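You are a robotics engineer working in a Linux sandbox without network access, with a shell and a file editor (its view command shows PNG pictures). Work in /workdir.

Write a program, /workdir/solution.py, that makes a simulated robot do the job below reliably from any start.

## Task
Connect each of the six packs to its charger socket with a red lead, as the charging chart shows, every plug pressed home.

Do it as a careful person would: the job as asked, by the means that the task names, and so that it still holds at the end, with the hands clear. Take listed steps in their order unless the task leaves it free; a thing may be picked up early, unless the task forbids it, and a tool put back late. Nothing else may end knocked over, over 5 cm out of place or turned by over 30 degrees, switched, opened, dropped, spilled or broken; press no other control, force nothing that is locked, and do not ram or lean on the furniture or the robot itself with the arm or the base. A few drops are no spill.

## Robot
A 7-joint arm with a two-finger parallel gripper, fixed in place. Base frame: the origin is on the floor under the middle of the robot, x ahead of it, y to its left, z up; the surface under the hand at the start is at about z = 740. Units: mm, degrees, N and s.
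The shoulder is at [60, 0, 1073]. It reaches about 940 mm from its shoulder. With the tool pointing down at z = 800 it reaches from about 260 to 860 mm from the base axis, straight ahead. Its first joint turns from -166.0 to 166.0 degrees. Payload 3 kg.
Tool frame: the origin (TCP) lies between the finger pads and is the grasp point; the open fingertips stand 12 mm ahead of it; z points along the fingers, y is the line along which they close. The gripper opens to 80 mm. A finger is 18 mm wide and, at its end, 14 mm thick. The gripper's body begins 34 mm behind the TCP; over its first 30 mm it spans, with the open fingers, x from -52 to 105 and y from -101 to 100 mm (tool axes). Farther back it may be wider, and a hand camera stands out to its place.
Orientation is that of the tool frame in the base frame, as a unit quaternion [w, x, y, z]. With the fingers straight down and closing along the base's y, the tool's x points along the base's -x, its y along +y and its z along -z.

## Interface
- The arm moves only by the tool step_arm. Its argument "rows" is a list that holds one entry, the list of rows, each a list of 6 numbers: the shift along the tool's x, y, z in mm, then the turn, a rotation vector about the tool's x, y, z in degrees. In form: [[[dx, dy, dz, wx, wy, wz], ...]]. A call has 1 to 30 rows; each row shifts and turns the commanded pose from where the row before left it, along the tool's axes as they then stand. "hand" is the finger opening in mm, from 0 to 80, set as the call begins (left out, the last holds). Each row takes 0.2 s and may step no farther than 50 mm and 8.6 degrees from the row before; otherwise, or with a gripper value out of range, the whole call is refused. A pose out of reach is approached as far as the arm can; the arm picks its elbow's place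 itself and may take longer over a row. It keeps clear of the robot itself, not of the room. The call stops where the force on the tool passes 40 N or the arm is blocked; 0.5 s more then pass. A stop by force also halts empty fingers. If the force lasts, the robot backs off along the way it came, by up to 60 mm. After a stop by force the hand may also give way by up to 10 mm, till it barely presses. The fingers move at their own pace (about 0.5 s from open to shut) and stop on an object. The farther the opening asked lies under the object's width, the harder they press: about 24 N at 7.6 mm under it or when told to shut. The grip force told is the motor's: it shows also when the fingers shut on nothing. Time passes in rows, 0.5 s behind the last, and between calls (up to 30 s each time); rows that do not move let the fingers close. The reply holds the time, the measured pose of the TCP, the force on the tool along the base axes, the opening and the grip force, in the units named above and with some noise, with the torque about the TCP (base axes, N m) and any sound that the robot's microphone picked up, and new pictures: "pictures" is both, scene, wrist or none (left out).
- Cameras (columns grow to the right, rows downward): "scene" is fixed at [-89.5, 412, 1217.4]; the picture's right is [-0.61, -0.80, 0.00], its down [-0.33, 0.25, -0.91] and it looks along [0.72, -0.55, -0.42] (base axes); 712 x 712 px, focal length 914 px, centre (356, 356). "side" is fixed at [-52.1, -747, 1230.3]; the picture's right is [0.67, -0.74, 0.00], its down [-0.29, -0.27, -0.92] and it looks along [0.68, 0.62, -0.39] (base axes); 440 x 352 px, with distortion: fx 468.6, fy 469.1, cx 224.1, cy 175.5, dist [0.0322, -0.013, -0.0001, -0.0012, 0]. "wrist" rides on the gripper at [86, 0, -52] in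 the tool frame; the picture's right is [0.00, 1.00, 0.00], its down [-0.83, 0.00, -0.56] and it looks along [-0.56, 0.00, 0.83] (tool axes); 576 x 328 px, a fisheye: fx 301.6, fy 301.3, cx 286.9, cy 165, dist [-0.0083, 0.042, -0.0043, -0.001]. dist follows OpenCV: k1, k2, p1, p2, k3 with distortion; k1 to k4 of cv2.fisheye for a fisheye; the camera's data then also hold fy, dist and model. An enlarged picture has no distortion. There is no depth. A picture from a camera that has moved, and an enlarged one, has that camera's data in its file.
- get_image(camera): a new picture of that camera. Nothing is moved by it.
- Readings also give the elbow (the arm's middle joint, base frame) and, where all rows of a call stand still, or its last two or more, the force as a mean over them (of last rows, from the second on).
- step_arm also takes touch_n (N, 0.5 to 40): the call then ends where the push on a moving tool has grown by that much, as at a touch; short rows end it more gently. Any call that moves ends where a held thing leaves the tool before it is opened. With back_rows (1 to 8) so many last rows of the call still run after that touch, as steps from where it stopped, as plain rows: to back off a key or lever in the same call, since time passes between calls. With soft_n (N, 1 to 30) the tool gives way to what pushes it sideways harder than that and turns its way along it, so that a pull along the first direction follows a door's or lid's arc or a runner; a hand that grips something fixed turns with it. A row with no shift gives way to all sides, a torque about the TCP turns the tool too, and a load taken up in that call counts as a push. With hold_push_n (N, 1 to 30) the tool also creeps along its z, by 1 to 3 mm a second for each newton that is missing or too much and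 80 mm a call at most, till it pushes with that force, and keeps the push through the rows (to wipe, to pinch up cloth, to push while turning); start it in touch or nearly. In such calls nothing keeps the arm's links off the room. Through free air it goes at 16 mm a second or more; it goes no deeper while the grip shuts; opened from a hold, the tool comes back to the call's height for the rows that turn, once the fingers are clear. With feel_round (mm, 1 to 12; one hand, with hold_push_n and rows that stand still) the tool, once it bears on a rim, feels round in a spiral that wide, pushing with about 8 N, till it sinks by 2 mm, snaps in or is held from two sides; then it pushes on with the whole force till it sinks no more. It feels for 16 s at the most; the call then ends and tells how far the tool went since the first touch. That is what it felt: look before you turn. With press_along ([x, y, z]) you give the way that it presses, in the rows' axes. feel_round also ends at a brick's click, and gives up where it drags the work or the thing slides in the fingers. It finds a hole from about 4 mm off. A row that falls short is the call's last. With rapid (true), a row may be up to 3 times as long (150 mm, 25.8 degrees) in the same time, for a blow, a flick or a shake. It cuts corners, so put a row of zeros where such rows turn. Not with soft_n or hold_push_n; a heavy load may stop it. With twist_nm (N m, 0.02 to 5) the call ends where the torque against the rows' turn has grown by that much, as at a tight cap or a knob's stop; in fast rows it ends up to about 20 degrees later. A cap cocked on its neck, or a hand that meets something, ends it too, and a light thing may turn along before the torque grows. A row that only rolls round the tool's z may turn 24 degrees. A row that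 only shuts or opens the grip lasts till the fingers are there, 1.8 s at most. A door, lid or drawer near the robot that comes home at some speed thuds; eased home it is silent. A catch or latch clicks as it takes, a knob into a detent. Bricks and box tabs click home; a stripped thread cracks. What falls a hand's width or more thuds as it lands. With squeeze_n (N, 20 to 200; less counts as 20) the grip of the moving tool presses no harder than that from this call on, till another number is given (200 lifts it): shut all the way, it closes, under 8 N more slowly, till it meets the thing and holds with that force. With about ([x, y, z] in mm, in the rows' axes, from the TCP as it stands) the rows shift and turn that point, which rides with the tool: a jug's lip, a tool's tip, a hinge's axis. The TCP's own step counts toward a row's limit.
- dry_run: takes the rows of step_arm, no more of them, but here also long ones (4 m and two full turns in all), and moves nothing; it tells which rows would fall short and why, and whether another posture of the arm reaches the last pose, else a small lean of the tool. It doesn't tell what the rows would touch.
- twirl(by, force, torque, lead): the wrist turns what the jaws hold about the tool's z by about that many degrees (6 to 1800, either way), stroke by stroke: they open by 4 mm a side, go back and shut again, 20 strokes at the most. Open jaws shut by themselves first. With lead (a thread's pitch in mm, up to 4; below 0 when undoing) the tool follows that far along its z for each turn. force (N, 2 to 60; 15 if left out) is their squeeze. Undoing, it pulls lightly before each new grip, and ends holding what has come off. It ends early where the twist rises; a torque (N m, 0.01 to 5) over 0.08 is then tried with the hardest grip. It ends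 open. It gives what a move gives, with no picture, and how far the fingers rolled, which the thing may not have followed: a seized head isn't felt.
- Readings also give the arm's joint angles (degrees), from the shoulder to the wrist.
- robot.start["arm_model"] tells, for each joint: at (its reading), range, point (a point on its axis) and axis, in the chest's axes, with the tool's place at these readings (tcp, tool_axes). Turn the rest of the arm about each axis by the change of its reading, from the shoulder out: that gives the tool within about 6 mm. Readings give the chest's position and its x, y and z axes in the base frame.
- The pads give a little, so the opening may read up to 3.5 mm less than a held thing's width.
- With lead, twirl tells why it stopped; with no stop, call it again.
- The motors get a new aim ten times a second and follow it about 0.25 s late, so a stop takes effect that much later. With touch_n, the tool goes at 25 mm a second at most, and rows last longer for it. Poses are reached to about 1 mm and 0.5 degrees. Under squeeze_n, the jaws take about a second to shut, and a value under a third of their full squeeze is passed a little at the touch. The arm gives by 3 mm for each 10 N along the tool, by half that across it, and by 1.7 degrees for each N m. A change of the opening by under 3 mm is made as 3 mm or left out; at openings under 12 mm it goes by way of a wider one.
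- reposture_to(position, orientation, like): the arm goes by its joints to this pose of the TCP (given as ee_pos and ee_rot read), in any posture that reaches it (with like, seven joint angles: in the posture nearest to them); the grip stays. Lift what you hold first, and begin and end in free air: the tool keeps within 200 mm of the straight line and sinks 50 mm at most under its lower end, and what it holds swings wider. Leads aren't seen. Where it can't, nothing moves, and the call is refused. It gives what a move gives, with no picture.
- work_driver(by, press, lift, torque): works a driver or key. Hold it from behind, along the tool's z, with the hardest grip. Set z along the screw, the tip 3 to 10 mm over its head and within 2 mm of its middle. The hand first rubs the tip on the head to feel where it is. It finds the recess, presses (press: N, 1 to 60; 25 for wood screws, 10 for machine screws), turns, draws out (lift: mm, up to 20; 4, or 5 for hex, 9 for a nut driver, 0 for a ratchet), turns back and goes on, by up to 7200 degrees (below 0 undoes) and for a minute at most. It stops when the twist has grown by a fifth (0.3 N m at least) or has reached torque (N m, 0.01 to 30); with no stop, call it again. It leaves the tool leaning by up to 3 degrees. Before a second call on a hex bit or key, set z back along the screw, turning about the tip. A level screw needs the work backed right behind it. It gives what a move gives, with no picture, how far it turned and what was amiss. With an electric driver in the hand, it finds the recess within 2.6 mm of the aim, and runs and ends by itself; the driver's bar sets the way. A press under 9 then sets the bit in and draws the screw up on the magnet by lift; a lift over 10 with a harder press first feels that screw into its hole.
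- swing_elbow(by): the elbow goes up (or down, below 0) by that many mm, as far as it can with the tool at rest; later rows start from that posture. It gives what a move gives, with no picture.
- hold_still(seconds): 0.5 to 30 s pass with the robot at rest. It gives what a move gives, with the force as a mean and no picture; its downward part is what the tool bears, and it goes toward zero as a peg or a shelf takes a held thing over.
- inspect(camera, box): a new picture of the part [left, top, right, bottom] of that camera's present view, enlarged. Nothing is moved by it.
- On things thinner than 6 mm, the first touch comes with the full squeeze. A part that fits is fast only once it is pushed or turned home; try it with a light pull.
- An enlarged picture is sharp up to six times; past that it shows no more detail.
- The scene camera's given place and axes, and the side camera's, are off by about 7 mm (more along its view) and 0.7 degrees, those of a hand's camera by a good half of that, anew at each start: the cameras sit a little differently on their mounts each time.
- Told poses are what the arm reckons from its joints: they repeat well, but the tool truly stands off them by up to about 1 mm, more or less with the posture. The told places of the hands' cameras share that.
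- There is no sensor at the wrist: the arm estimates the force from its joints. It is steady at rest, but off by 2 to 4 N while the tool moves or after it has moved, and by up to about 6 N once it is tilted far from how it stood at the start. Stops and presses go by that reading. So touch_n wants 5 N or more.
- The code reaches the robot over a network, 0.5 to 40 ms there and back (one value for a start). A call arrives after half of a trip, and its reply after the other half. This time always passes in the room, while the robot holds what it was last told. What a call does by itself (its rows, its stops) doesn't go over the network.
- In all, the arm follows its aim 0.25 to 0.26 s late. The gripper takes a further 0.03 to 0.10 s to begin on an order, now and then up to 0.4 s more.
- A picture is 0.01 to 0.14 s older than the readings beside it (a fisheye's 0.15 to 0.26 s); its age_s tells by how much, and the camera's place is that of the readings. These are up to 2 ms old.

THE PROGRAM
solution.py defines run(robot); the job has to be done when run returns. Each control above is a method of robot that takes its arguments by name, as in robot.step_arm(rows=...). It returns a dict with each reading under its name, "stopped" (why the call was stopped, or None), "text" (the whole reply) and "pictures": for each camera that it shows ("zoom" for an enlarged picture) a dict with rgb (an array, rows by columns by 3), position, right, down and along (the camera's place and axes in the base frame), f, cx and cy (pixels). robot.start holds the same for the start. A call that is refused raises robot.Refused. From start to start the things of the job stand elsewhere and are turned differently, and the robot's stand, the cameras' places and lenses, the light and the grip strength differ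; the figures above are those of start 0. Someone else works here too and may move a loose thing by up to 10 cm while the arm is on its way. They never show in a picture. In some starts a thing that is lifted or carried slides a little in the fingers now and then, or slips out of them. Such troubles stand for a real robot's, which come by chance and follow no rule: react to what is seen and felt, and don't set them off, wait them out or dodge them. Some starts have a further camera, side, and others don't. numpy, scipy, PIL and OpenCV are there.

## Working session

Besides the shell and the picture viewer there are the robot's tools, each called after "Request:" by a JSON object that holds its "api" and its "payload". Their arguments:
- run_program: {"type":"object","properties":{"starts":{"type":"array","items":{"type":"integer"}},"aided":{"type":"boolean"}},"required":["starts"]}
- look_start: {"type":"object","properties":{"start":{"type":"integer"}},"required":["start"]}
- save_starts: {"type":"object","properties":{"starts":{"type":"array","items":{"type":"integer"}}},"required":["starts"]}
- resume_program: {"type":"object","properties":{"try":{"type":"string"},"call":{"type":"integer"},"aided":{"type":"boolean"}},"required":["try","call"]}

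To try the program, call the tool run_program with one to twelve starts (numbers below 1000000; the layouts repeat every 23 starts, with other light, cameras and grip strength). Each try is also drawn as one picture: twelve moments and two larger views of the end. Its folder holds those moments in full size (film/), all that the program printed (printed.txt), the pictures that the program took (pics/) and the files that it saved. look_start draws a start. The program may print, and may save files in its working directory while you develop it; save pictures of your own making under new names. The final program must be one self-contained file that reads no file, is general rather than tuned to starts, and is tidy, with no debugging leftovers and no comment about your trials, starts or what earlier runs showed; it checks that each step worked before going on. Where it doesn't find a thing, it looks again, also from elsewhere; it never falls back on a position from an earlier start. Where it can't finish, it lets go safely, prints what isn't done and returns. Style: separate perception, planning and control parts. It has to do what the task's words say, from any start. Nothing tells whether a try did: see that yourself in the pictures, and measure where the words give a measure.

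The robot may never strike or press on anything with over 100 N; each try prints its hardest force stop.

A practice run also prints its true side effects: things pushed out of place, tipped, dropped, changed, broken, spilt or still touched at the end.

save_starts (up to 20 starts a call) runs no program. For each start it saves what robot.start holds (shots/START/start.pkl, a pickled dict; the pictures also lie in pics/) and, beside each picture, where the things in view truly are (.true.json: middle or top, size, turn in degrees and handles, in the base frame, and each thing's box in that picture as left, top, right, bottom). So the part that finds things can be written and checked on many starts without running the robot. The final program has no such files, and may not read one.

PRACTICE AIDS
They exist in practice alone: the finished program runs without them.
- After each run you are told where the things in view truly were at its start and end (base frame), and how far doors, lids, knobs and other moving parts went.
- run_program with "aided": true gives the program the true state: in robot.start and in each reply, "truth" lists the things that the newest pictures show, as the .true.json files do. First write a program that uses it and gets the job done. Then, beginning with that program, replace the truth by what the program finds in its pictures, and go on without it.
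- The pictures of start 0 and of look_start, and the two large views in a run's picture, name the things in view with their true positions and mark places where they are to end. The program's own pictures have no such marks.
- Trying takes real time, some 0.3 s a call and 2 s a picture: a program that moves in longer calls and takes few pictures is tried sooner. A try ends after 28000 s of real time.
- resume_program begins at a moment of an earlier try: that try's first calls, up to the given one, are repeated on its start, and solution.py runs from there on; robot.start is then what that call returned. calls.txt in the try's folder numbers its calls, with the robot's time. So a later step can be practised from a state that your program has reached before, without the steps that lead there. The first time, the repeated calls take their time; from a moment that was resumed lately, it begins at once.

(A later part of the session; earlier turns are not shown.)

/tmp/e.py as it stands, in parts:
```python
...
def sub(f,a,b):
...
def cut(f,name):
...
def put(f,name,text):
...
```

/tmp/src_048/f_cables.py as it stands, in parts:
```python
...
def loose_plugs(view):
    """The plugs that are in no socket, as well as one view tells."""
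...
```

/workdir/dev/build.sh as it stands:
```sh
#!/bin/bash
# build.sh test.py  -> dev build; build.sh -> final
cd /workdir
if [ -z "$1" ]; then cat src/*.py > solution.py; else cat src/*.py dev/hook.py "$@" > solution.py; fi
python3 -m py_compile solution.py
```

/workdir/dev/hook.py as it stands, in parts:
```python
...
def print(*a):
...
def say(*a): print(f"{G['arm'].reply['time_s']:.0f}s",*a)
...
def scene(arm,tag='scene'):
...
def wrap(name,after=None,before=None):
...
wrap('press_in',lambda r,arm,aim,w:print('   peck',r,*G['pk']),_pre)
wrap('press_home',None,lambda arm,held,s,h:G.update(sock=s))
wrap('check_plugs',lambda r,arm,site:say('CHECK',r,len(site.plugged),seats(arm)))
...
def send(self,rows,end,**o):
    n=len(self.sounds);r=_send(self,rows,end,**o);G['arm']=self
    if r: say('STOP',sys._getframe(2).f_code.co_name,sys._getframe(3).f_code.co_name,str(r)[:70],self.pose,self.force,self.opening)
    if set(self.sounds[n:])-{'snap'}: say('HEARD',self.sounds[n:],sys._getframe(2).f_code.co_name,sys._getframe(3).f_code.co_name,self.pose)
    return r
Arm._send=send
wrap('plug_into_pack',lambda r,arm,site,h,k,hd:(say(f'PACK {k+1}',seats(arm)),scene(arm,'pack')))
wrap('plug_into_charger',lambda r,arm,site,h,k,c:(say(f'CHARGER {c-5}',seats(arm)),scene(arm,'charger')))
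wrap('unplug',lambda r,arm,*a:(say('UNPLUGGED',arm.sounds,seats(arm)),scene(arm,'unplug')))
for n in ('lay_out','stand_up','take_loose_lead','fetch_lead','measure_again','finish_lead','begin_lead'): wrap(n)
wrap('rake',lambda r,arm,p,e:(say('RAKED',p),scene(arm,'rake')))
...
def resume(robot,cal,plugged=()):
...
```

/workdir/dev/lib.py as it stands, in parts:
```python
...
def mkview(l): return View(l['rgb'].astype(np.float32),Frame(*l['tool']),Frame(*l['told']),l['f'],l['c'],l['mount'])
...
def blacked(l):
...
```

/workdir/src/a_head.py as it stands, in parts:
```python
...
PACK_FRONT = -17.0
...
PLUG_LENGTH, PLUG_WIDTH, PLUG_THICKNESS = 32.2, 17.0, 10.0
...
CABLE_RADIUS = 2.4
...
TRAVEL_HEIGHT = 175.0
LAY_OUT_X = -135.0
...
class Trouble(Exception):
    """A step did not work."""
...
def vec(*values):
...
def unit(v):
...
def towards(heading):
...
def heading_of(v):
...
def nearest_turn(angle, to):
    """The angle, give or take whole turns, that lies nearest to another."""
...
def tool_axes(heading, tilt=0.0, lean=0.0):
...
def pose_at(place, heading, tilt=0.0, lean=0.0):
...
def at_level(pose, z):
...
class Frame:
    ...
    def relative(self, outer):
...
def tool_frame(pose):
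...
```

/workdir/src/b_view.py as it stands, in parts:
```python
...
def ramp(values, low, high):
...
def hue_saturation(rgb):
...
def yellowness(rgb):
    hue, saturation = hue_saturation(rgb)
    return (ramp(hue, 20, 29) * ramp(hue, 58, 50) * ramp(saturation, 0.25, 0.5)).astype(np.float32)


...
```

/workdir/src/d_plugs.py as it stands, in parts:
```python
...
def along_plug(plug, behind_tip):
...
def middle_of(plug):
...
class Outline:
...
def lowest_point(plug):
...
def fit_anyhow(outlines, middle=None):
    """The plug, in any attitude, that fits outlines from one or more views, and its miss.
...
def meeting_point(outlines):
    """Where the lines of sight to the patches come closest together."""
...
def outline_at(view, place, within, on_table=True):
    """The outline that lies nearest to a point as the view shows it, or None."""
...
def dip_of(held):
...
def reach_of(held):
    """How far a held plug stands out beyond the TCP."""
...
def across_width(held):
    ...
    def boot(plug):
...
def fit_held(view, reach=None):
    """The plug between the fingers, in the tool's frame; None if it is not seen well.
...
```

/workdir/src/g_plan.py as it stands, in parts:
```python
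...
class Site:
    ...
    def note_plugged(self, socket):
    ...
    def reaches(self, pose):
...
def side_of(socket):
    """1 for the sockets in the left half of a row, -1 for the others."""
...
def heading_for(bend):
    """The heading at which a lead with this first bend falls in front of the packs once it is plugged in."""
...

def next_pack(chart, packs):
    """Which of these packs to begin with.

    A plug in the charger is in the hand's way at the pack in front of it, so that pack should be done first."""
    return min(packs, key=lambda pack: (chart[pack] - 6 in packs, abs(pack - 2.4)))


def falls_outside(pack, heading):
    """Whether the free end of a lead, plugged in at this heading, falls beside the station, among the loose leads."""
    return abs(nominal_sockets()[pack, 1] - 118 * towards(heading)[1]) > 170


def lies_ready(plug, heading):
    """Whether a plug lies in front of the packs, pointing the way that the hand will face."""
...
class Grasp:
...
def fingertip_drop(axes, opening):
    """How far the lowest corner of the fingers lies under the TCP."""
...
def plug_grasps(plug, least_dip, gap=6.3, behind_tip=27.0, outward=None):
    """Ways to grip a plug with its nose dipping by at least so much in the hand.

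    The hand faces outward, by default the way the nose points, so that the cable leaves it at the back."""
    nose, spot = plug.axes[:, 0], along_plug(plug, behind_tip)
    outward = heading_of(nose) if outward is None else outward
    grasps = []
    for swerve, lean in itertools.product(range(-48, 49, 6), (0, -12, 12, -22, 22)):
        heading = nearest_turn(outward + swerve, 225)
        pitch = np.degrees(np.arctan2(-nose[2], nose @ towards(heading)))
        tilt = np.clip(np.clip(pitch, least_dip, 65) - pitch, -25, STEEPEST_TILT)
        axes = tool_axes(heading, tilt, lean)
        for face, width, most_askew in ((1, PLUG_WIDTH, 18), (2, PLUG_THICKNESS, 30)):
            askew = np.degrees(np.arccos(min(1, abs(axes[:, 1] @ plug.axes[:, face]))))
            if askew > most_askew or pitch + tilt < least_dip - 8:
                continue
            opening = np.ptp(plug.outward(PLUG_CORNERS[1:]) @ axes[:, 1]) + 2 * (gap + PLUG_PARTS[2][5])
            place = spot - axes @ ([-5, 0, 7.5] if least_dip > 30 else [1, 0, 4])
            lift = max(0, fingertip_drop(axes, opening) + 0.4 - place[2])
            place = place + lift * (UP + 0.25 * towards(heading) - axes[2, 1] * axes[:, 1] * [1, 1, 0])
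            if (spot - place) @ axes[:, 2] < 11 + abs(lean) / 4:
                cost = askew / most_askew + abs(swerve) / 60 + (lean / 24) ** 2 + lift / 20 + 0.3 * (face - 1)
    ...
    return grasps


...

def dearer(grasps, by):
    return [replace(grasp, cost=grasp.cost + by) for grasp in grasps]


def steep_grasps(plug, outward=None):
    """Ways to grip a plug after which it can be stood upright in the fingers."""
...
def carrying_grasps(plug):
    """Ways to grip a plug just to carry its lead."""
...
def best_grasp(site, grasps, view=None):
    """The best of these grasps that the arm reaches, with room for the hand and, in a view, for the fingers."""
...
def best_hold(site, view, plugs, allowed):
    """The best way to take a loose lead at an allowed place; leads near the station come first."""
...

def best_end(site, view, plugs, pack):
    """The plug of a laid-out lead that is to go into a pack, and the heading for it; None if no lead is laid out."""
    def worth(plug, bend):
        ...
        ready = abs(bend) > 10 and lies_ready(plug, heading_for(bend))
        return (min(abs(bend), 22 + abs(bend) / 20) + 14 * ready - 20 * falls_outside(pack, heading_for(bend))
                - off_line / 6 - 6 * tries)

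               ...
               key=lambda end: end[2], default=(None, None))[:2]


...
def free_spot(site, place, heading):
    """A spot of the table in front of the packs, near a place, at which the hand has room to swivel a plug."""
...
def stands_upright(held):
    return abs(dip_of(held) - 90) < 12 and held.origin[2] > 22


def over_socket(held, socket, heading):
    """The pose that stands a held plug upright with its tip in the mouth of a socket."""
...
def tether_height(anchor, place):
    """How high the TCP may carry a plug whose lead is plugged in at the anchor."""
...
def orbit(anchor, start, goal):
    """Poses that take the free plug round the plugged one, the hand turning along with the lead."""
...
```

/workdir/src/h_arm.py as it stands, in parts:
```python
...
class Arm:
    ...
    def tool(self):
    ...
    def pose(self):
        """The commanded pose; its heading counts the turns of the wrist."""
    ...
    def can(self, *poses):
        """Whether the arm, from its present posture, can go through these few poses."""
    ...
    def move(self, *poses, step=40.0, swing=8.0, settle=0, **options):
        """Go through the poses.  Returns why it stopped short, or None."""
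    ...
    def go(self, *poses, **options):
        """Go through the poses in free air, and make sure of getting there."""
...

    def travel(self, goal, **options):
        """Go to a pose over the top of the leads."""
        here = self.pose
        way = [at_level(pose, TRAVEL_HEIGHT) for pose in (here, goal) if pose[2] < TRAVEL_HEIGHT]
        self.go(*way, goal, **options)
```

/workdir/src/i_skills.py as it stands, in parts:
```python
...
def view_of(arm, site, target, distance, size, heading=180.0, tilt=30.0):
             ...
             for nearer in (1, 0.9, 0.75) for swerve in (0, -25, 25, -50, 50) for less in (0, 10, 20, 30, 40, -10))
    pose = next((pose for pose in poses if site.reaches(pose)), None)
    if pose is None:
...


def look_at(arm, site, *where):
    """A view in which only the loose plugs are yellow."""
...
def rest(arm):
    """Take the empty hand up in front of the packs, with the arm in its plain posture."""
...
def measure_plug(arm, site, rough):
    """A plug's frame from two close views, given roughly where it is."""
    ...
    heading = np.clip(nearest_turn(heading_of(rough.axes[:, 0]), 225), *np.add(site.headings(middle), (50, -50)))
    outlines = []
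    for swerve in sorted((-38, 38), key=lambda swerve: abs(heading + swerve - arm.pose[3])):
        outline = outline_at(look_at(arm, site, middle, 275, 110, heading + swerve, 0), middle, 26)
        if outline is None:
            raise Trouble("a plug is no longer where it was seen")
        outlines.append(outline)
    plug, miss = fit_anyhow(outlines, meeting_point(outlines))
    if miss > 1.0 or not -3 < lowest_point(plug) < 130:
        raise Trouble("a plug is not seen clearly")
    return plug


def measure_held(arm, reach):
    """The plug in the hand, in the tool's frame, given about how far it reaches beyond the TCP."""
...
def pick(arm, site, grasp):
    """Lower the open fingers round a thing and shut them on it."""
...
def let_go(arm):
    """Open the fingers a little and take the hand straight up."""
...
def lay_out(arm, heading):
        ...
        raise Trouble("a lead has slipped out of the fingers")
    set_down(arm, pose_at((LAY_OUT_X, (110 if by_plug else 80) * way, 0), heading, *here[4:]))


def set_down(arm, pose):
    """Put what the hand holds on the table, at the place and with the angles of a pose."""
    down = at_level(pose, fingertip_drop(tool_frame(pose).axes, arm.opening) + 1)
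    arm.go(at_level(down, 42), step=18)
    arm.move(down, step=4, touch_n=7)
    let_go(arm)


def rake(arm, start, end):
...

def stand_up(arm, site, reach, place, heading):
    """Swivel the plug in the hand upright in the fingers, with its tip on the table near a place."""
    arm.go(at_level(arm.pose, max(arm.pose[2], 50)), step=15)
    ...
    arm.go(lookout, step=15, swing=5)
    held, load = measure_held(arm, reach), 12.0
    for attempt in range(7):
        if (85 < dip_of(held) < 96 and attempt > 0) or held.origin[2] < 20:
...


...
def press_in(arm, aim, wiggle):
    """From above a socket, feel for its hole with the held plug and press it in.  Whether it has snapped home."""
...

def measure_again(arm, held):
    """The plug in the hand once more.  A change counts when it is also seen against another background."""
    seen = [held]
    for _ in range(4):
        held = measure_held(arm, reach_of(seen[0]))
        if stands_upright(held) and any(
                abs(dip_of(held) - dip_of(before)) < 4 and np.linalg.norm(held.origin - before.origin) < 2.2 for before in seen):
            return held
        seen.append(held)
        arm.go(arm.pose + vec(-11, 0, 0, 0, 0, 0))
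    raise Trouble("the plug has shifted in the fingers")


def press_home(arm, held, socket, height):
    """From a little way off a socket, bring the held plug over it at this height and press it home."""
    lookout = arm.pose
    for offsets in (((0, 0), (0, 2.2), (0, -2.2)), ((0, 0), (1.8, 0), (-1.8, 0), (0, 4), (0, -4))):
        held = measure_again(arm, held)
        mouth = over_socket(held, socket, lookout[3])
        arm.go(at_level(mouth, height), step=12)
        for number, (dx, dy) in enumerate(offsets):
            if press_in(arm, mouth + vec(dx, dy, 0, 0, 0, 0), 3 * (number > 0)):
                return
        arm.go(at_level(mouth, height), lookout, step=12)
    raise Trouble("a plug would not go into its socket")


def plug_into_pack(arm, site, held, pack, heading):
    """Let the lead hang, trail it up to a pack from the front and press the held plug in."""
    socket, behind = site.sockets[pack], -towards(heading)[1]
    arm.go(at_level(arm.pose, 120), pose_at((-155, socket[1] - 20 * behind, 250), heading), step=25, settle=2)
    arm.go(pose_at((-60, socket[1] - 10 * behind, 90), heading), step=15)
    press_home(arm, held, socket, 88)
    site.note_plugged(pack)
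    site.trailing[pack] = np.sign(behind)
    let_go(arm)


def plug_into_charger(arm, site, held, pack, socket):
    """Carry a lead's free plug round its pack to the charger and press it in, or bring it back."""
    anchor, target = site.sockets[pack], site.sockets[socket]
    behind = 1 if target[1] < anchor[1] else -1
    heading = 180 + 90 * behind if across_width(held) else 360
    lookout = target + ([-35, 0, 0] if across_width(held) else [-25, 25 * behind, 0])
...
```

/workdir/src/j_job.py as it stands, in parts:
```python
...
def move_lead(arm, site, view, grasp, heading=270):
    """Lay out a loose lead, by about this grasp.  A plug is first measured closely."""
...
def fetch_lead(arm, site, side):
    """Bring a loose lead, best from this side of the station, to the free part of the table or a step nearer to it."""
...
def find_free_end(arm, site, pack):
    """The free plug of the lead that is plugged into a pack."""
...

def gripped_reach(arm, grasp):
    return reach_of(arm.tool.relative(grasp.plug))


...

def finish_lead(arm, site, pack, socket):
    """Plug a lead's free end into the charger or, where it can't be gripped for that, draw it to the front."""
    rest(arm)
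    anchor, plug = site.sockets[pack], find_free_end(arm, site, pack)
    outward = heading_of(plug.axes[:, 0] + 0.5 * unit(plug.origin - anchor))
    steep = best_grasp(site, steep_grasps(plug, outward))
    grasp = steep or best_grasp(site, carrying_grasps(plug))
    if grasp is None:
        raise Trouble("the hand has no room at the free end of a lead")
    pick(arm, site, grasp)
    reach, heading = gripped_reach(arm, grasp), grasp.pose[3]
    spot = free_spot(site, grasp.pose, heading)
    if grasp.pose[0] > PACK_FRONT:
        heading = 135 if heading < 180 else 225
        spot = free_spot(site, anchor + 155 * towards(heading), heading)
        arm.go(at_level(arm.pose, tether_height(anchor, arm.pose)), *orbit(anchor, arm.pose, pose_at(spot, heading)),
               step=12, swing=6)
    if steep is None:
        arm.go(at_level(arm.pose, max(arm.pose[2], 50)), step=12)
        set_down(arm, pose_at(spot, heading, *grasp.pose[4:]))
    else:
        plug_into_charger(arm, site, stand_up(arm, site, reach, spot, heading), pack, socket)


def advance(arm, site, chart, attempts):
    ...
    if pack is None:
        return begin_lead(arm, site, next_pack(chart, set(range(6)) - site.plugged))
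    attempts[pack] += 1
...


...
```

```bash
cd /workdir; python3 - <<'EOF'
exec(open('dev/e.py').read())
sub('src/b_view.py',"ramp(hue, 58, 50) * ramp(saturation, 0.25, 0.5)","ramp(hue, 58, 50) * ramp(saturation, 0.17, 0.42)")
f='src/g_plan.py'
sub(f,"11 + abs(lean) / 4","11 + abs(lean) / 8")
sub(f,'''def dearer(''','''def neck_grasps(plug):
    """Ways to pinch a plug's cable a little behind its boot."""
    grasps = []
    for behind_tip, swerve, tilt in itertools.product((48, 54, 60), (0, -20, 20, -40, 40), (0, 20, -15)):
        heading = nearest_turn(heading_of(plug.axes[:, 0]) + swerve, 225)
        axes = tool_axes(heading, tilt)
        place = along_plug(plug, behind_tip) - axes @ [0, 0, 4]
        place[2] = max(place[2], fingertip_drop(axes, 0) + 0.4)
        cost = 3 + (behind_tip - 48) / 12 + (abs(swerve) + abs(tilt)) / 30
        grasps.append(Grasp(pose_at(place, heading, tilt), 22, 2 * CABLE_RADIUS, cost, plug))
    return grasps


def dearer(''')
put(f,'next_pack','''
def next_pack(chart, packs, side=0):
    """Which of these packs to begin with, given the side to which the lead's free end will fall.

    That end should fall outwards, clear of the other plugs.  And as a plug in the charger is in
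    the hand's way at the pack in front of it, that pack should be done before the plug goes in."""
    return min(packs, key=lambda pack: (side_of(pack) == -side, chart[pack] - 6 in packs, abs(pack - 2.4)))
''')
put(f,'falls_outside','''
def trailing_side(heading):
    """The side to which a lead's free end falls when the lead is plugged in at this heading."""
    return 1 if heading > 180 else -1
''')
sub(f,'''def best_end(site, view, plugs, pack):
    """The plug of a laid-out lead that is to go into a pack, and the heading for it; None if no lead is laid out."""''','''def best_end(site, view, plugs, side):
    """The plug of a laid-out lead to begin with, and the heading for it; None if no lead is laid out.

    An end that lets the other one fall to the given side is preferred."""''')
sub(f,"- 20 * falls_outside(pack, heading_for(bend))","+ 8 * side * trailing_side(heading_for(bend))")
sub(f,"return abs(dip_of(held) - 90) < 12 and held.origin[2] > 22","return 79 < dip_of(held) < 108 and held.origin[2] > 22")
f='src/h_arm.py'
sub(f,'''    def travel(self, goal, **options):
        """Go to a pose over the top of the leads."""
        here = self.pose
        way = [at_level(pose, TRAVEL_HEIGHT) for pose in (here, goal) if pose[2] < TRAVEL_HEIGHT]
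        self.go(*way, goal, **options)
''','''    def way_to(self, goal):
        """The poses that lead to a goal over the top of the leads."""
        return [at_level(pose, TRAVEL_HEIGHT) for pose in (self.pose, goal) if pose[2] < TRAVEL_HEIGHT] + [goal]

    def travel(self, goal, **options):
        self.go(*self.way_to(goal), **options)
''')
f='src/i_skills.py'
sub(f,"if site.reaches(pose)), None)","if site.reaches(pose) and arm.can(*arm.way_to(pose))), None)")
sub(f,'''    outlines = []
    for swerve in sorted((-38, 38), key=lambda swerve: abs(heading + swerve - arm.pose[3])):
        outline = outline_at(look_at(arm, site, middle, 275, 110, heading + swerve, 0), middle, 26)
        if outline is None:
            raise Trouble("a plug is no longer where it was seen")
        outlines.append(outline)
    plug, miss = fit_anyhow(outlines, meeting_point(outlines))
    if miss > 1.0 or not -3 < lowest_point(plug) < 130:
        raise Trouble("a plug is not seen clearly")
    return plug
''','''    first = 38 if arm.pose[3] > heading else -38
    outlines = []
    for swerve, tilt in ((first, 0), (-first, 0), (0, 30), (2 * first, 15), (-2 * first, 15)):
        outline = outline_at(look_at(arm, site, middle, 275, 110, heading + swerve, tilt), middle, 26)
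        if outline is not None:
            fits = [fit_anyhow([other, outline], meeting_point([other, outline])) for other in outlines]
            plug, miss = min(fits, key=lambda fit: fit[1], default=(None, np.inf))
            if miss < 1.0 and -3 < lowest_point(plug) < 130:
                return plug
            outlines.append(outline)
    raise Trouble("a plug is not seen clearly where it was")
''')
sub(f,'''    set_down(arm, pose_at((LAY_OUT_X, (110 if by_plug else 80) * way, 0), heading, *here[4:]))
''','''    set_down(arm, pose_at((LAY_OUT_X, (110 if by_plug else 80) * way, 0), heading, *here[4:]))
''')
put(f,'set_down','''
def set_down(arm, pose):
    """Put down what the hand holds: go down to a pose, or till the table is felt or the fingers are about to touch it."""
    down = at_level(pose, max(pose[2], fingertip_drop(tool_frame(pose).axes, arm.opening) + 1))
    arm.go(at_level(down, max(down[2] + 10, 42)), step=18)
    arm.move(down, step=4, touch_n=7)
    let_go(arm)
''')
sub(f,'''def stand_up(arm, site, reach, place, heading):
    """Swivel the plug in the hand upright in the fingers, with its tip on the table near a place."""''','''def stand_up(arm, site, expected, place, heading):
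    """Swivel the plug upright in the fingers, with its tip on the table near a place.

    expected tells about how the plug lies in the hand."""''')
sub(f,'''    held, load = measure_held(arm, reach), 12.0
''','''    held = measure_held(arm, reach_of(expected))
    if abs(dip_of(held) - dip_of(expected)) > 7:
        held = expected
    load = np.clip(0.42 * arm.reply["gripper_force"] + 1, 12, 20)
''')
put(f,'measure_again','''
def measure_again(arm, held):
    """The plug in the hand once more.  A change counts when it is also seen against another background."""
    seen = [held]
    for _ in range(4):
        held = measure_held(arm, reach_of(seen[0]))
        if dip_of(held) > 40 and any(
                abs(dip_of(held) - dip_of(before)) < 4 and np.linalg.norm(held.origin - before.origin) < 2.2 for before in seen):
            return held
        seen.append(held)
        arm.go(arm.pose + vec(-11, 0, 0, 0, 0, 0))
    raise Trouble("the plug in the hand is not seen clearly")
''')
put(f,'press_home','''
def press_home(arm, held, socket, height):
    """From a little way off a socket, bring the held plug over it at this height and press it home.

    Returns None when it is home; else the hand comes back, and what is returned is how it holds the plug."""
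    lookout = arm.pose
    for number, (dx, dy) in enumerate(((0, 0), (0, 0), (0, 2.2), (0, -2.2), (1.8, 0), (-1.8, 0))):
        held = measure_again(arm, held)
        if not stands_upright(held):
            break
        mouth = over_socket(held, socket + [dx, dy, 0], lookout[3])
        arm.go(at_level(mouth, height), step=12)
        if press_in(arm, mouth, 3 * (number > 0)):
            return None
        arm.go(at_level(mouth, height), lookout, step=12)
    return held
''')
put(f,'plug_into_pack','''
def plug_into_pack(arm, site, held, pack, heading):
    """Stand the held plug up, let the lead hang, trail it up to a pack from the front and press the plug in."""
    socket, side, place = site.sockets[pack], trailing_side(heading), arm.pose
    for _ in range(2):
        held = stand_up(arm, site, held, place, heading)
        arm.go(at_level(arm.pose, 120), pose_at((-155, socket[1] - 20 * side, 250), heading), step=25, settle=2)
        arm.go(pose_at((-60, socket[1] - 10 * side, 90), heading), step=15)
        held = press_home(arm, held, socket, 88)
        if held is None:
            site.note_plugged(pack)
            site.trailing[pack] = side
            return let_go(arm)
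        arm.go(pose_at((LAY_OUT_X, socket[1] - 60 * side, 200), heading), at_level(place, 120) * [1, 1, 1, 1, 0, 0], step=18)
    raise Trouble("a plug would not go into its pack")
''')
put(f,'plug_into_charger','''
def plug_into_charger(arm, site, held, place, pack, socket):
    """Stand a lead's free plug up near a place, carry it round its pack and press it into the charger."""
    anchor, target = site.sockets[pack], site.sockets[socket]
    behind = 1 if target[1] < anchor[1] else -1
    for _ in range(3):
        held = stand_up(arm, site, held, place, place[3])
        heading = 180 + 90 * behind if across_width(held) else 360
        lookout = target + ([-35, 0, 0] if across_width(held) else [-25, 25 * behind, 0])
        way = [arm.pose] + orbit(anchor, arm.pose, over_socket(held, lookout, heading))
        arm.go(*way, step=12, swing=6)
        try:
            held = press_home(arm, held, target, tether_height(anchor, over_socket(held, target, heading)))
        finally:
            if held is not None and arm.holding:
                arm.go(at_level(arm.pose, tether_height(anchor, arm.pose)), *way[::-1], step=12, swing=6)
        if held is None:
            site.note_plugged(socket)
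            return let_go(arm)
    raise Trouble("a plug would not go into the charger")
''')
f='src/j_job.py'
put(f,'take_loose_lead','''
def take_loose_lead(arm, site, side):
    """Grip a lead, best one for this side, by a plug that points the way the hand will face at the pack.

    Returns the grasp and that heading."""
    for swerve, tilt in ((0, 30), (0, 30), (25, 20), (-25, 20), (0, 10), (0, 30)):
        rest(arm)
        view = look_at(arm, site, vec(-110, 0, 0), 370, 440, 180 + swerve, tilt)
        plugs = loose_plugs(view)
        plug, heading = best_end(site, view, plugs, side)
        if plug is not None and lies_ready(plug, heading):
            grasps = steep_grasps(measure_plug(arm, site, plug))
            grasp = best_grasp(site, [grasp for grasp in grasps if grasp.width == PLUG_WIDTH])
            if grasp is not None:
                pick(arm, site, grasp)
                return grasp, heading
        grasp = plug and best_grasp(site, carrying_grasps(plug), view) or best_hold(site, view, plugs, in_front)
        if grasp is None:
            fetch_lead(arm, site, side)
        else:
            move_lead(arm, site, view, grasp, heading or 270)
    raise Trouble("no lead could be laid out")
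''')
cut(f,'gripped_reach')
put(f,'begin_lead','''
def begin_lead(arm, site, chart):
    """Plug a loose lead into one of the free packs."""
    packs = set(range(6)) - site.plugged
    grasp, heading = take_loose_lead(arm, site, side_of(next_pack(chart, packs)))
    plug_into_pack(arm, site, arm.tool.relative(grasp.plug), next_pack(chart, packs, trailing_side(heading)), heading)
''')
sub(f,"begin_lead(arm, site, next_pack(chart, set(range(6)) - site.plugged))","begin_lead(arm, site, chart)")
put(f,'finish_lead','''
def finish_lead(arm, site, pack, socket):
    """Plug a lead's free end into the charger or, where it can't be gripped for that, draw it to the front."""
    rest(arm)
    anchor, plug = site.sockets[pack], find_free_end(arm, site, pack)
    outward = heading_of(plug.axes[:, 0] + 0.5 * unit(plug.origin - anchor))
    steep = best_grasp(site, steep_grasps(plug, outward))
    grasp = steep or best_grasp(site, carrying_grasps(plug) + neck_grasps(plug))
    if grasp is None:
        raise Trouble("the hand has no room at the free end of a lead")
    pick(arm, site, grasp)
    held, place = arm.tool.relative(plug), grasp.pose
    if steep is None or place[0] > PACK_FRONT:
        heading = DRAW[0] if place[3] < 180 else 360 - DRAW[0]
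        place = pose_at(free_spot(site, anchor + DRAW[1] * towards(heading), heading), heading)
        over = orbit(anchor, arm.pose, place) if plug.origin[0] > PACK_FRONT else [at_level(place, 60)]
        arm.go(at_level(arm.pose, max(arm.pose[2] + 10, over[0][2] - 20)), *over, step=12, swing=6)
    if steep is None:
        return set_down(arm, pose_at((*place[:2], grasp.pose[2] - lowest_point(plug)), place[3], *grasp.pose[4:]))
    return plug_into_charger(arm, site, held, place, pack, socket)
''')
f='dev/hook.py'
sub(f,"lambda arm,held,s,h:G.update(sock=s)","lambda arm,held,s,h:G.update(sock=s)")
sub(f,"wrap('plug_into_charger',lambda r,arm,site,h,k,c:","wrap('plug_into_charger',lambda r,arm,site,h,pl,k,c:")
sub(f,"    if r: say('STOP'","    if r and not ('touch_n' in o and 'force on the tool c' in str(r)): say('STOP'")
EOF
cat > dev/t_a.py <<'EOF'
DRAW=[135,155]
def _run(robot):
    arm,site=resume(robot,([0.019, -2.983, -3.56, -0.891, 0.003, -0.264], [361.1, 443.7, 739.86], 45.056, [0.9532, 0.996, 1.056]),(2,))
    G['loud']=1;site.trailing[2]=-1
    for k in range(3):
        if 10 in site.plugged: break
        finish_lead(arm,site,2,10);scene(arm,'after')
        DRAW[0]+=20
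EOF
dev/build.sh dev/t_a.py
```

```text
(no output)
```

Request:
{"api": "resume_program", "payload": {"try": "049_start39", "call": 94, "aided": true}}

```text
start 39: the program ran to its end; ended at 258 s after 85 calls; force stops 0; side effects: none; picture: runs/050_start39/film.png
truly, at the start (base frame, mm): charging lead middle [326.0, 638.0, 746.0]; yellow plug middle [236.0, 565.0, 745.0], turned -61.0 degrees; charging lead middle [259.0, 674.0, 743.0]; yellow plug middle [334.0, 745.0, 745.0], turned -46.0 degrees; yellow plug middle [184.0, 603.0, 745.0], turned -46.0 degrees; charging lead middle [178.0, 682.0, 743.0]; yellow plug middle [249.0, 756.0, 745.0], turned -44.0 degrees; yellow plug middle [107.0, 607.0, 745.0], turned -44.0 degrees; charging lead middle [605.0, 429.0, 753.0]; yellow plug middle [684.0, 504.0, 745.0], turned -43.0 degrees; yellow plug middle [543.0, 353.0, 745.0], turned -43.0 degrees; charging lead middle [600.0, 360.0, 743.0]; yellow plug middle [658.0, 443.0, 745.0], turned -37.0 degrees; yellow plug middle [534.0, 278.0, 745.0], turned -37.0 degrees; charging lead middle [643.0, 306.0, 743.0]; yellow plug middle [707.0, 387.0, 745.0], turned -38.0 degrees
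truly, at the end (base frame, mm): charging lead middle [326.0, 638.0, 746.0]; yellow plug middle [417.0, 664.0, 745.0], turned -62.0 degrees; yellow plug middle [236.0, 565.0, 745.0], turned -61.0 degrees; charging lead middle [259.0, 674.0, 743.0]; yellow plug middle [334.0, 745.0, 745.0], turned -46.0 degrees; yellow plug middle [184.0, 603.0, 745.0], turned -46.0 degrees; charging lead middle [178.0, 682.0, 743.0]; yellow plug middle [249.0, 756.0, 745.0], turned -44.0 degrees; yellow plug middle [107.0, 607.0, 745.0], turned -44.0 degrees; charging lead middle [409.0, 467.0, 844.0]; yellow plug middle [484.0, 459.0, 802.0], turned -135.0 degrees; yellow plug middle [345.0, 461.0, 784.0], turned -135.0 degrees; charging lead middle [600.0, 360.0, 743.0]; yellow plug middle [658.0, 443.0, 745.0], turned -37.0 degrees; yellow plug middle [535.0, 278.0, 745.0], turned -37.0 degrees; charging lead middle [643.0, 306.0, 743.0]
174s 174s plug [-30.7 -76.2  19.5] h-109 p56 r-155 err[0.3 1.3 1.4] tilt35
181s 181s pick [-25.3 -60.9  47.5 250.6   0.    0. ] w 3.6 dz-0.2 27.3
200s 200s plug [-85.4 -63.3  17.8] h-134 p47 r-159 err[0.1 0.7 0.6] tilt44
208s 208s pick [-85.8 -59.8  31.6 207.8   7.7  12. ] w 16.1 dz-0.2 26.8
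211s 211s  held [ 9.6 -0.4 30.2]  felt-0.6 49 W
221s 221s  held [-2.4  0.3 33.4]  felt0.2 79 W
228s 228s  held [-5.7  0.5 33.5]  felt0.4 85 W
237s 237s  held [-5.6  0.2 32.9]  felt0.6 85 W
253s    peck True 17:-3.9 21:-7.7
258s 258s CHARGER 5  p3:0.4/1 c5:0.4/0
END 2 {}  p3:0.4/1 c5:0.4/0
```

```bash
cd /workdir; python3 - <<'EOF'
exec(open('dev/e.py').read())
f='src/j_job.py'
sub(f,"heading = DRAW[0] if place[3] < 180 else 360 - DRAW[0]","heading = 135 if place[3] < 180 else 225")
sub(f,"DRAW[1]","155")
f='src/i_skills.py'
sub(f,"trailing_side(heading), arm.pose\n","trailing_side(heading), pose_at(arm.pose[:3], heading)\n")
sub(f," * [1, 1, 1, 1, 0, 0]","")
EOF
cat > /tmp/reg.py <<'EOF'
exec(open('/workdir/dev/lib.py').read())
from multiprocessing import Pool
def Y(lo,hi):
    def yellowness(rgb):
        hue, saturation = hue_saturation(rgb)
        return (ramp(hue, 20, 29) * ramp(hue, 58, 50) * ramp(saturation, lo, hi)).astype(np.float32)
    return yellowness
def job(run):
    global yellowness
    D=load(run);out=[];n=0
    for l in D['log']:
        if l['tag']=='measure_held' and l['opening']>13:
            R=[]
            for t in ((.25,.5),(.17,.42)):
                yellowness=Y(*t);h=fit_held(mkview(l));R.append(np.r_[h.origin,dip_of(h)] if h else np.zeros(4))
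            n+=1
            if abs(R[0]-R[1])[:3].max()>0.8 or abs(R[0]-R[1])[3]>3: out.append(f"held {l['t']:.0f} {R[0].round()} {R[1].round()}")
        if l['tag'] in('take_loose_lead','fetch_lead','find_free_end'):
            R=[]
            for t in ((.25,.5),(.17,.42)):
                yellowness=Y(*t);R.append([middle_of(p) for p in loose_plugs(blacked(l))])
            d=lambda A,B:[a.round().astype(int).tolist() for a in A if all(np.linalg.norm(a-b)>12 for b in B)]
            if d(*R) or d(*R[::-1]): out.append(f"{l['tag'][:5]} {l['t']:.0f} lost{d(*R)} new{d(*R[::-1])}")
    return run,n,out
with Pool(4) as p:
    for run,n,out in p.map(job,['049_start33','049_start24','049_start36','045_start3']): print(run,n,'; '.join(out))
EOF
nproc; OMP_NUM_THREADS=1 timeout 560 python3 /tmp/reg.py | sed 's/  */ /g;s/lost\[\] //g;s/ new\[\]//g'
```

```text
2
049_start33 30 take_ 67 new[[-135, -122, 5]]; take_ 105 new[[-135, -123, 5]]; take_ 143 new[[-135, -122, 5]]; take_ 291 new[[-138, -111, 5]]; take_ 330 new[[-133, -110, 5]]; take_ 472 new[[-138, -121, 5]]; take_ 512 new[[-135, -131, 5]]; held 533 [13. 0. 27. 42.] [11. 0. 28. 49.]; held 601 [-10. -1. 34. 92.] [-9. -1. 33. 92.]; held 612 [-8. 0. 33. 92.] [-9. 0. 34. 92.]; held 663 [-15. 0. 28. 107.] [-17. 0. 29. 106.]; held 665 [-15. 0. 28. 107.] [-17. 0. 29. 106.]; held 772 [18. -1. 27. 29.] [18. -1. 26. 29.]; held 792 [-9. -1. 37. 92.] [-10. -1. 37. 92.]; fetch 835 new[[99, -293, 5]]; take_ 892 new[[-135, -123, 5]]; held 911 [13. -0. 28. 48.] [14. -0. 27. 40.]; held 927 [-8. -1. 33. 90.] [-7. -1. 32. 89.]; take_ 1073 new[[-135, -123, 5]]; held 1092 [14. -1. 27. 42.] [13. -1. 28. 47.]
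049_start24 56 held 302 [11. 0. 28. 50.] [13. 0. 26. 43.]; held 380 [13. -1. 30. 45.] [14. -1. 29. 40.]; held 513 [14. 1. 27. 42.] [12. 1. 28. 49.]; held 641 [12. -0. 28. 48.] [14. -0. 27. 43.]; held 650 [13. 0. 27. 43.] [12. 0. 29. 49.]; held 719 [ 9. 0. 31. 55.] [12. 0. 29. 43.]; held 843 [ 8. -0. 29. 54.] [ 9. -0. 28. 47.]; find_ 903 new[[-34, 96, 15]]; find_ 922 new[[-34, 96, 15]]; held 1100 [12. -0. 28. 46.] [12. -0. 28. 42.]; held 1177 [-7. -0. 36. 86.] [-6. -0. 35. 86.]; held 1272 [11. -0. 28. 46.] [12. -0. 27. 43.]; held 1340 [ 5. 0. 32. 60.] [ 5. 0. 32. 66.]
049_start36 34 held 99 [11. 0. 28. 51.] [13. 0. 27. 42.]; held 340 [12. 1. 26. 32.] [11. 1. 28. 36.]; take_ 595 new[[26, -319, 5]]; held 624 [-7. 0. 33. 83.] [-5. 0. 33. 84.]; held 630 [-7. 0. 32. 88.] [-9. 0. 33. 88.]; take_ 825 new[[27, -319, 5]]; take_ 890 new[[-88, 3, 5]]; take_ 925 new[[27, -319, 5]]; take_ 949 new[[27, -320, 5]]
045_start3 36 find_ 142 lost[[-78, -139, 14]]; take_ 253 lost[[144, 58, 57]]; held 548 [12. -1. 28. 33.] [11. -1. 29. 46.]; held 744 [11. -0. 29. 36.] [12. -1. 28. 33.]; take_ 836 lost[[143, 58, 56]]
```

```bash
cd /workdir; dev/build.sh dev/none.py; python3 -m pyflakes solution.py
```

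```text
python3.13: No module named pyflakes
```

Request:
{"api": "run_program", "payload": {"starts": [62,56,59,47], "aided": true}}

```text
start 62: the program ran to its end; ended at 1285 s after 921 calls; force stops 0; side effects: none; picture: runs/051_start62/film.png
truly, at the start (base frame, mm): charging lead middle [326.0, 638.0, 746.0]; yellow plug middle [417.0, 664.0, 745.0], turned -62.0 degrees; yellow plug middle [236.0, 565.0, 745.0], turned -61.0 degrees; charging lead middle [259.0, 674.0, 743.0]; yellow plug middle [334.0, 745.0, 745.0], turned -46.0 degrees; yellow plug middle [185.0, 603.0, 745.0], turned -46.0 degrees; charging lead middle [178.0, 682.0, 743.0]; yellow plug middle [249.0, 756.0, 745.0], turned -44.0 degrees; yellow plug middle [107.0, 607.0, 745.0], turned -44.0 degrees; charging lead middle [605.0, 429.0, 753.0]; yellow plug middle [684.0, 504.0, 745.0], turned -43.0 degrees; yellow plug middle [544.0, 353.0, 745.0], turned -43.0 degrees; charging lead middle [600.0, 360.0, 743.0]; yellow plug middle [658.0, 443.0, 745.0], turned -37.0 degrees; yellow plug middle [535.0, 278.0, 745.0], turned -37.0 degrees; charging lead middle [643.0, 306.0, 743.0]
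truly, at the end (base frame, mm): charging lead middle [316.0, 555.0, 836.0]; yellow plug middle [309.0, 496.0, 784.0], turned -134.0 degrees; yellow plug middle [343.0, 600.0, 802.0], turned -135.0 degrees; charging lead middle [419.0, 474.0, 827.0]; yellow plug middle [484.0, 459.0, 802.0], turned -134.0 degrees; yellow plug middle [345.0, 460.0, 784.0], turned 46.0 degrees; charging lead middle [347.0, 549.0, 826.0]; yellow plug middle [413.0, 530.0, 802.0], turned -135.0 degrees; yellow plug middle [274.0, 531.0, 784.0], turned 46.0 degrees; charging lead middle [397.0, 493.0, 839.0]; yellow plug middle [378.0, 565.0, 802.0], turned 46.0 degrees; yellow plug middle [380.0, 425.0, 784.0], turned -136.0 degrees; charging lead middle [439.0, 429.0, 826.0]; yellow plug middle [450.0, 355.0, 784.0], turned 45.0 degrees; yellow plug middle [449.0, 494.0, 802.0], turned 45.0 degrees; charging lead middle [460.0, 414.0, 843.0]
749s Not yet: a plug is not seen clearly where it was.
778s Not yet: a plug is not seen clearly where it was.
END 12 {}  p1:0.6/1 p2:0.6/0 p3:0.6/1 p4:0.6/1 p6:0.6/1 c1:0.5/0 c2:0.5/0 c3:0.5/2 c4:0.5/0 c5:0.5/1

start 56: the program ran to its end; ended at 1398 s after 978 calls; force stops 0; side effects: none; picture: runs/051_start56/film.png
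truly, at the start (base frame, mm): charging lead middle [380.0, 453.0, 746.0]; yellow plug middle [457.0, 522.0, 745.0], turned -48.0 degrees; yellow plug middle [304.0, 384.0, 745.0], turned -48.0 degrees; charging lead middle [457.0, 507.0, 750.0]; yellow plug middle [537.0, 565.0, 745.0], turned -46.0 degrees; yellow plug middle [388.0, 423.0, 745.0], turned -46.0 degrees; charging lead middle [338.0, 563.0, 743.0]; yellow plug middle [392.0, 651.0, 745.0], turned -31.0 degrees; yellow plug middle [285.0, 475.0, 745.0], turned -31.0 degrees; charging lead middle [738.0, 259.0, 744.0]; yellow plug middle [820.0, 328.0, 745.0], turned -49.0 degrees; yellow plug middle [664.0, 193.0, 745.0], turned -49.0 degrees; charging lead middle [743.0, 196.0, 743.0]; yellow plug middle [819.0, 266.0, 745.0], turned -47.0 degrees; yellow plug middle [667.0, 127.0, 745.0], turned -47.0 degrees; charging lead middle [687.0, 111.0, 747.0]
truly, at the end (base frame, mm): charging lead middle [559.0, 335.0, 828.0]; yellow plug middle [625.0, 317.0, 802.0], turned -134.0 degrees; yellow plug middle [486.0, 319.0, 784.0], turned 46.0 degrees; charging lead middle [487.0, 415.0, 829.0]; yellow plug middle [415.0, 390.0, 784.0], turned -134.0 degrees; yellow plug middle [554.0, 389.0, 802.0], turned 45.0 degrees; charging lead middle [499.0, 396.0, 823.0]; yellow plug middle [485.0, 458.0, 802.0], turned 46.0 degrees; yellow plug middle [451.0, 354.0, 784.0], turned 45.0 degrees; charging lead middle [607.0, 277.0, 841.0]; yellow plug middle [557.0, 248.0, 784.0], turned 45.0 degrees; yellow plug middle [661.0, 282.0, 802.0], turned 45.0 degrees; charging lead middle [605.0, 284.0, 835.0]; yellow plug middle [592.0, 213.0, 784.0], turned 44.0 degrees; yellow plug middle [590.0, 352.0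, 802.0], turned -135.0 degrees; charging lead middle [537.0, 356.0, 833.0]
343s Not yet: the plug has slipped out of the fingers.
391s Not yet: the plug has slipped out of the fingers.
795s Not yet: a plug is not seen clearly where it was.
825s Not yet: a plug is not seen clearly where it was.
854s Not yet: a plug is not seen clearly where it was.
883s Not yet: a plug is not seen clearly where it was.
END 12 {}  p1:0.7/1 p2:0.7/0 p3:0.7/1 p5:0.7/0 p6:0.7/1 c1:0.7/3 c3:0.7/6 c4:0.7/0 c5:0.7/1 c6:0.7/1

start 59: the program ran to its end; ended at 1317 s after 946 calls; force stops 0; side effects: none; picture: runs/051_start59/film.png
truly, at the start (base frame, mm): charging lead middle [330.0, 555.0, 743.0]; yellow plug middle [401.0, 630.0, 745.0], turned -44.0 degrees; yellow plug middle [260.0, 481.0, 745.0], turned -44.0 degrees; charging lead middle [327.0, 681.0, 757.0]; yellow plug middle [426.0, 711.0, 745.0], turned -71.0 degrees; yellow plug middle [228.0, 648.0, 746.0], turned -73.0 degrees; charging lead middle [252.0, 650.0, 743.0]; yellow plug middle [340.0, 704.0, 745.0], turned -58.0 degrees; yellow plug middle [164.0, 596.0, 745.0], turned -58.0 degrees; charging lead middle [615.0, 233.0, 745.0]; yellow plug middle [673.0, 319.0, 746.0], turned -33.0 degrees; yellow plug middle [555.0, 149.0, 745.0], turned -37.0 degrees; charging lead middle [665.0, 260.0, 745.0]; yellow plug middle [734.0, 339.0, 745.0], turned -44.0 degrees; yellow plug middle [603.0, 178.0, 746.0], turned -36.0 degrees; charging lead middle [748.0, 242.0, 743.0]
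truly, at the end (base frame, mm): charging lead middle [490.0, 406.0, 826.0]; yellow plug middle [555.0, 388.0, 802.0], turned -134.0 degrees; yellow plug middle [415.0, 390.0, 784.0], turned 46.0 degrees; charging lead middle [417.0, 482.0, 831.0]; yellow plug middle [345.0, 460.0, 784.0], turned -133.0 degrees; yellow plug middle [483.0, 460.0, 802.0], turned 45.0 degrees; charging lead middle [418.0, 478.0, 826.0]; yellow plug middle [380.0, 425.0, 784.0], turned -135.0 degrees; yellow plug middle [413.0, 530.0, 802.0], turned -136.0 degrees; charging lead middle [466.0, 426.0, 833.0]; yellow plug middle [451.0, 355.0, 784.0], turned 44.0 degrees; yellow plug middle [449.0, 494.0, 802.0], turned -136.0 degrees; charging lead middle [522.0, 352.0, 839.0]; yellow plug middle [520.0, 423.0, 802.0], turned -136.0 degrees; yellow plug middle [521.0, 284.0, 784.0], turned -136.0 degrees; charging lead middle [530.0, 340.0, 844.0]
920s Not yet: a plug is not seen clearly where it was.
951s Not yet: a plug is not seen clearly where it was.
983s Not yet: a plug is not seen clearly where it was.
1013s Not yet: a plug is not seen clearly where it was.
1042s Not yet: a plug is not seen clearly where it was.
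1072s Not yet: a plug is not seen clearly where it was.
1104s Not yet: a plug is not seen clearly where it was.
END 12 {}  p1:0.7/1 p2:0.7/0 p3:0.7/1 p4:0.7/1 p6:0.7/0 c1:0.6/2 c2:0.6/1 c3:0.6/6 c4:0.6/1 c5:0.6/1

start 47: the program ran to its end; ended at 1204 s after 840 calls; force stops 0; side effects: none; picture: runs/051_start47/film.png
truly, at the start (base frame, mm): charging lead middle [560.0, 74.0, 748.0]; yellow plug middle [661.0, 59.0, 745.0], turned -98.0 degrees; yellow plug middle [457.0, 88.0, 745.0], turned -98.0 degrees; charging lead middle [622.0, 97.0, 743.0]; yellow plug middle [725.0, 107.0, 745.0], turned -85.0 degrees; yellow plug middle [520.0, 88.0, 745.0], turned -85.0 degrees; charging lead middle [629.0, 34.0, 757.0]; yellow plug middle [736.0, 63.0, 745.0], turned -83.0 degrees; yellow plug middle [531.0, 39.0, 745.0], turned -83.0 degrees; charging lead middle [551.0, -383.0, 751.0]; yellow plug middle [653.0, -363.0, 745.0], turned -99.0 degrees; yellow plug middle [438.0, -370.0, 747.0], turned -85.0 degrees; charging lead middle [616.0, -382.0, 743.0]; yellow plug middle [718.0, -392.0, 745.0], turned -95.0 degrees; yellow plug middle [513.0, -370.0, 745.0], turned -98.0 degrees; charging lead middle [574.0, -443.0, 743.0]
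truly, at the end (base frame, mm): charging lead middle [583.0, -159.0, 828.0]; yellow plug middle [617.0, -217.0, 802.0], turned -179.0 degrees; yellow plug middle [519.0, -118.0, 784.0], turned 1.0 degrees; charging lead middle [581.0, -61.0, 827.0]; yellow plug middle [616.0, -117.0, 802.0], turned -179.0 degrees; yellow plug middle [519.0, -18.0, 784.0], turned 1.0 degrees; charging lead middle [590.0, -68.0, 821.0]; yellow plug middle [617.0, -19.0, 802.0], turned 0.0 degrees; yellow plug middle [520.0, -68.0, 784.0], turned 0.0 degrees; charging lead middle [569.0, -131.0, 838.0]; yellow plug middle [519.0, -168.0, 784.0], turned 0.0 degrees; yellow plug middle [616.0, -68.0, 802.0], turned -179.0 degrees; charging lead middle [579.0, -227.0, 835.0]; yellow plug middle [519.0, -268.0, 784.0], turned -1.0 degrees; yellow plug middle [616.0, -168.0, 802.0], turned -180.0 degrees; charging lead middle [568.0, -236.0, 844.0]
END 12 {}  p1:0.2/1 p2:0.2/1 p3:0.2/1 p4:0.2/1 p6:0.2/1 c1:0.3/4 c2:0.3/0 c3:0.3/2 c4:0.3/0 c5:0.3/2
```

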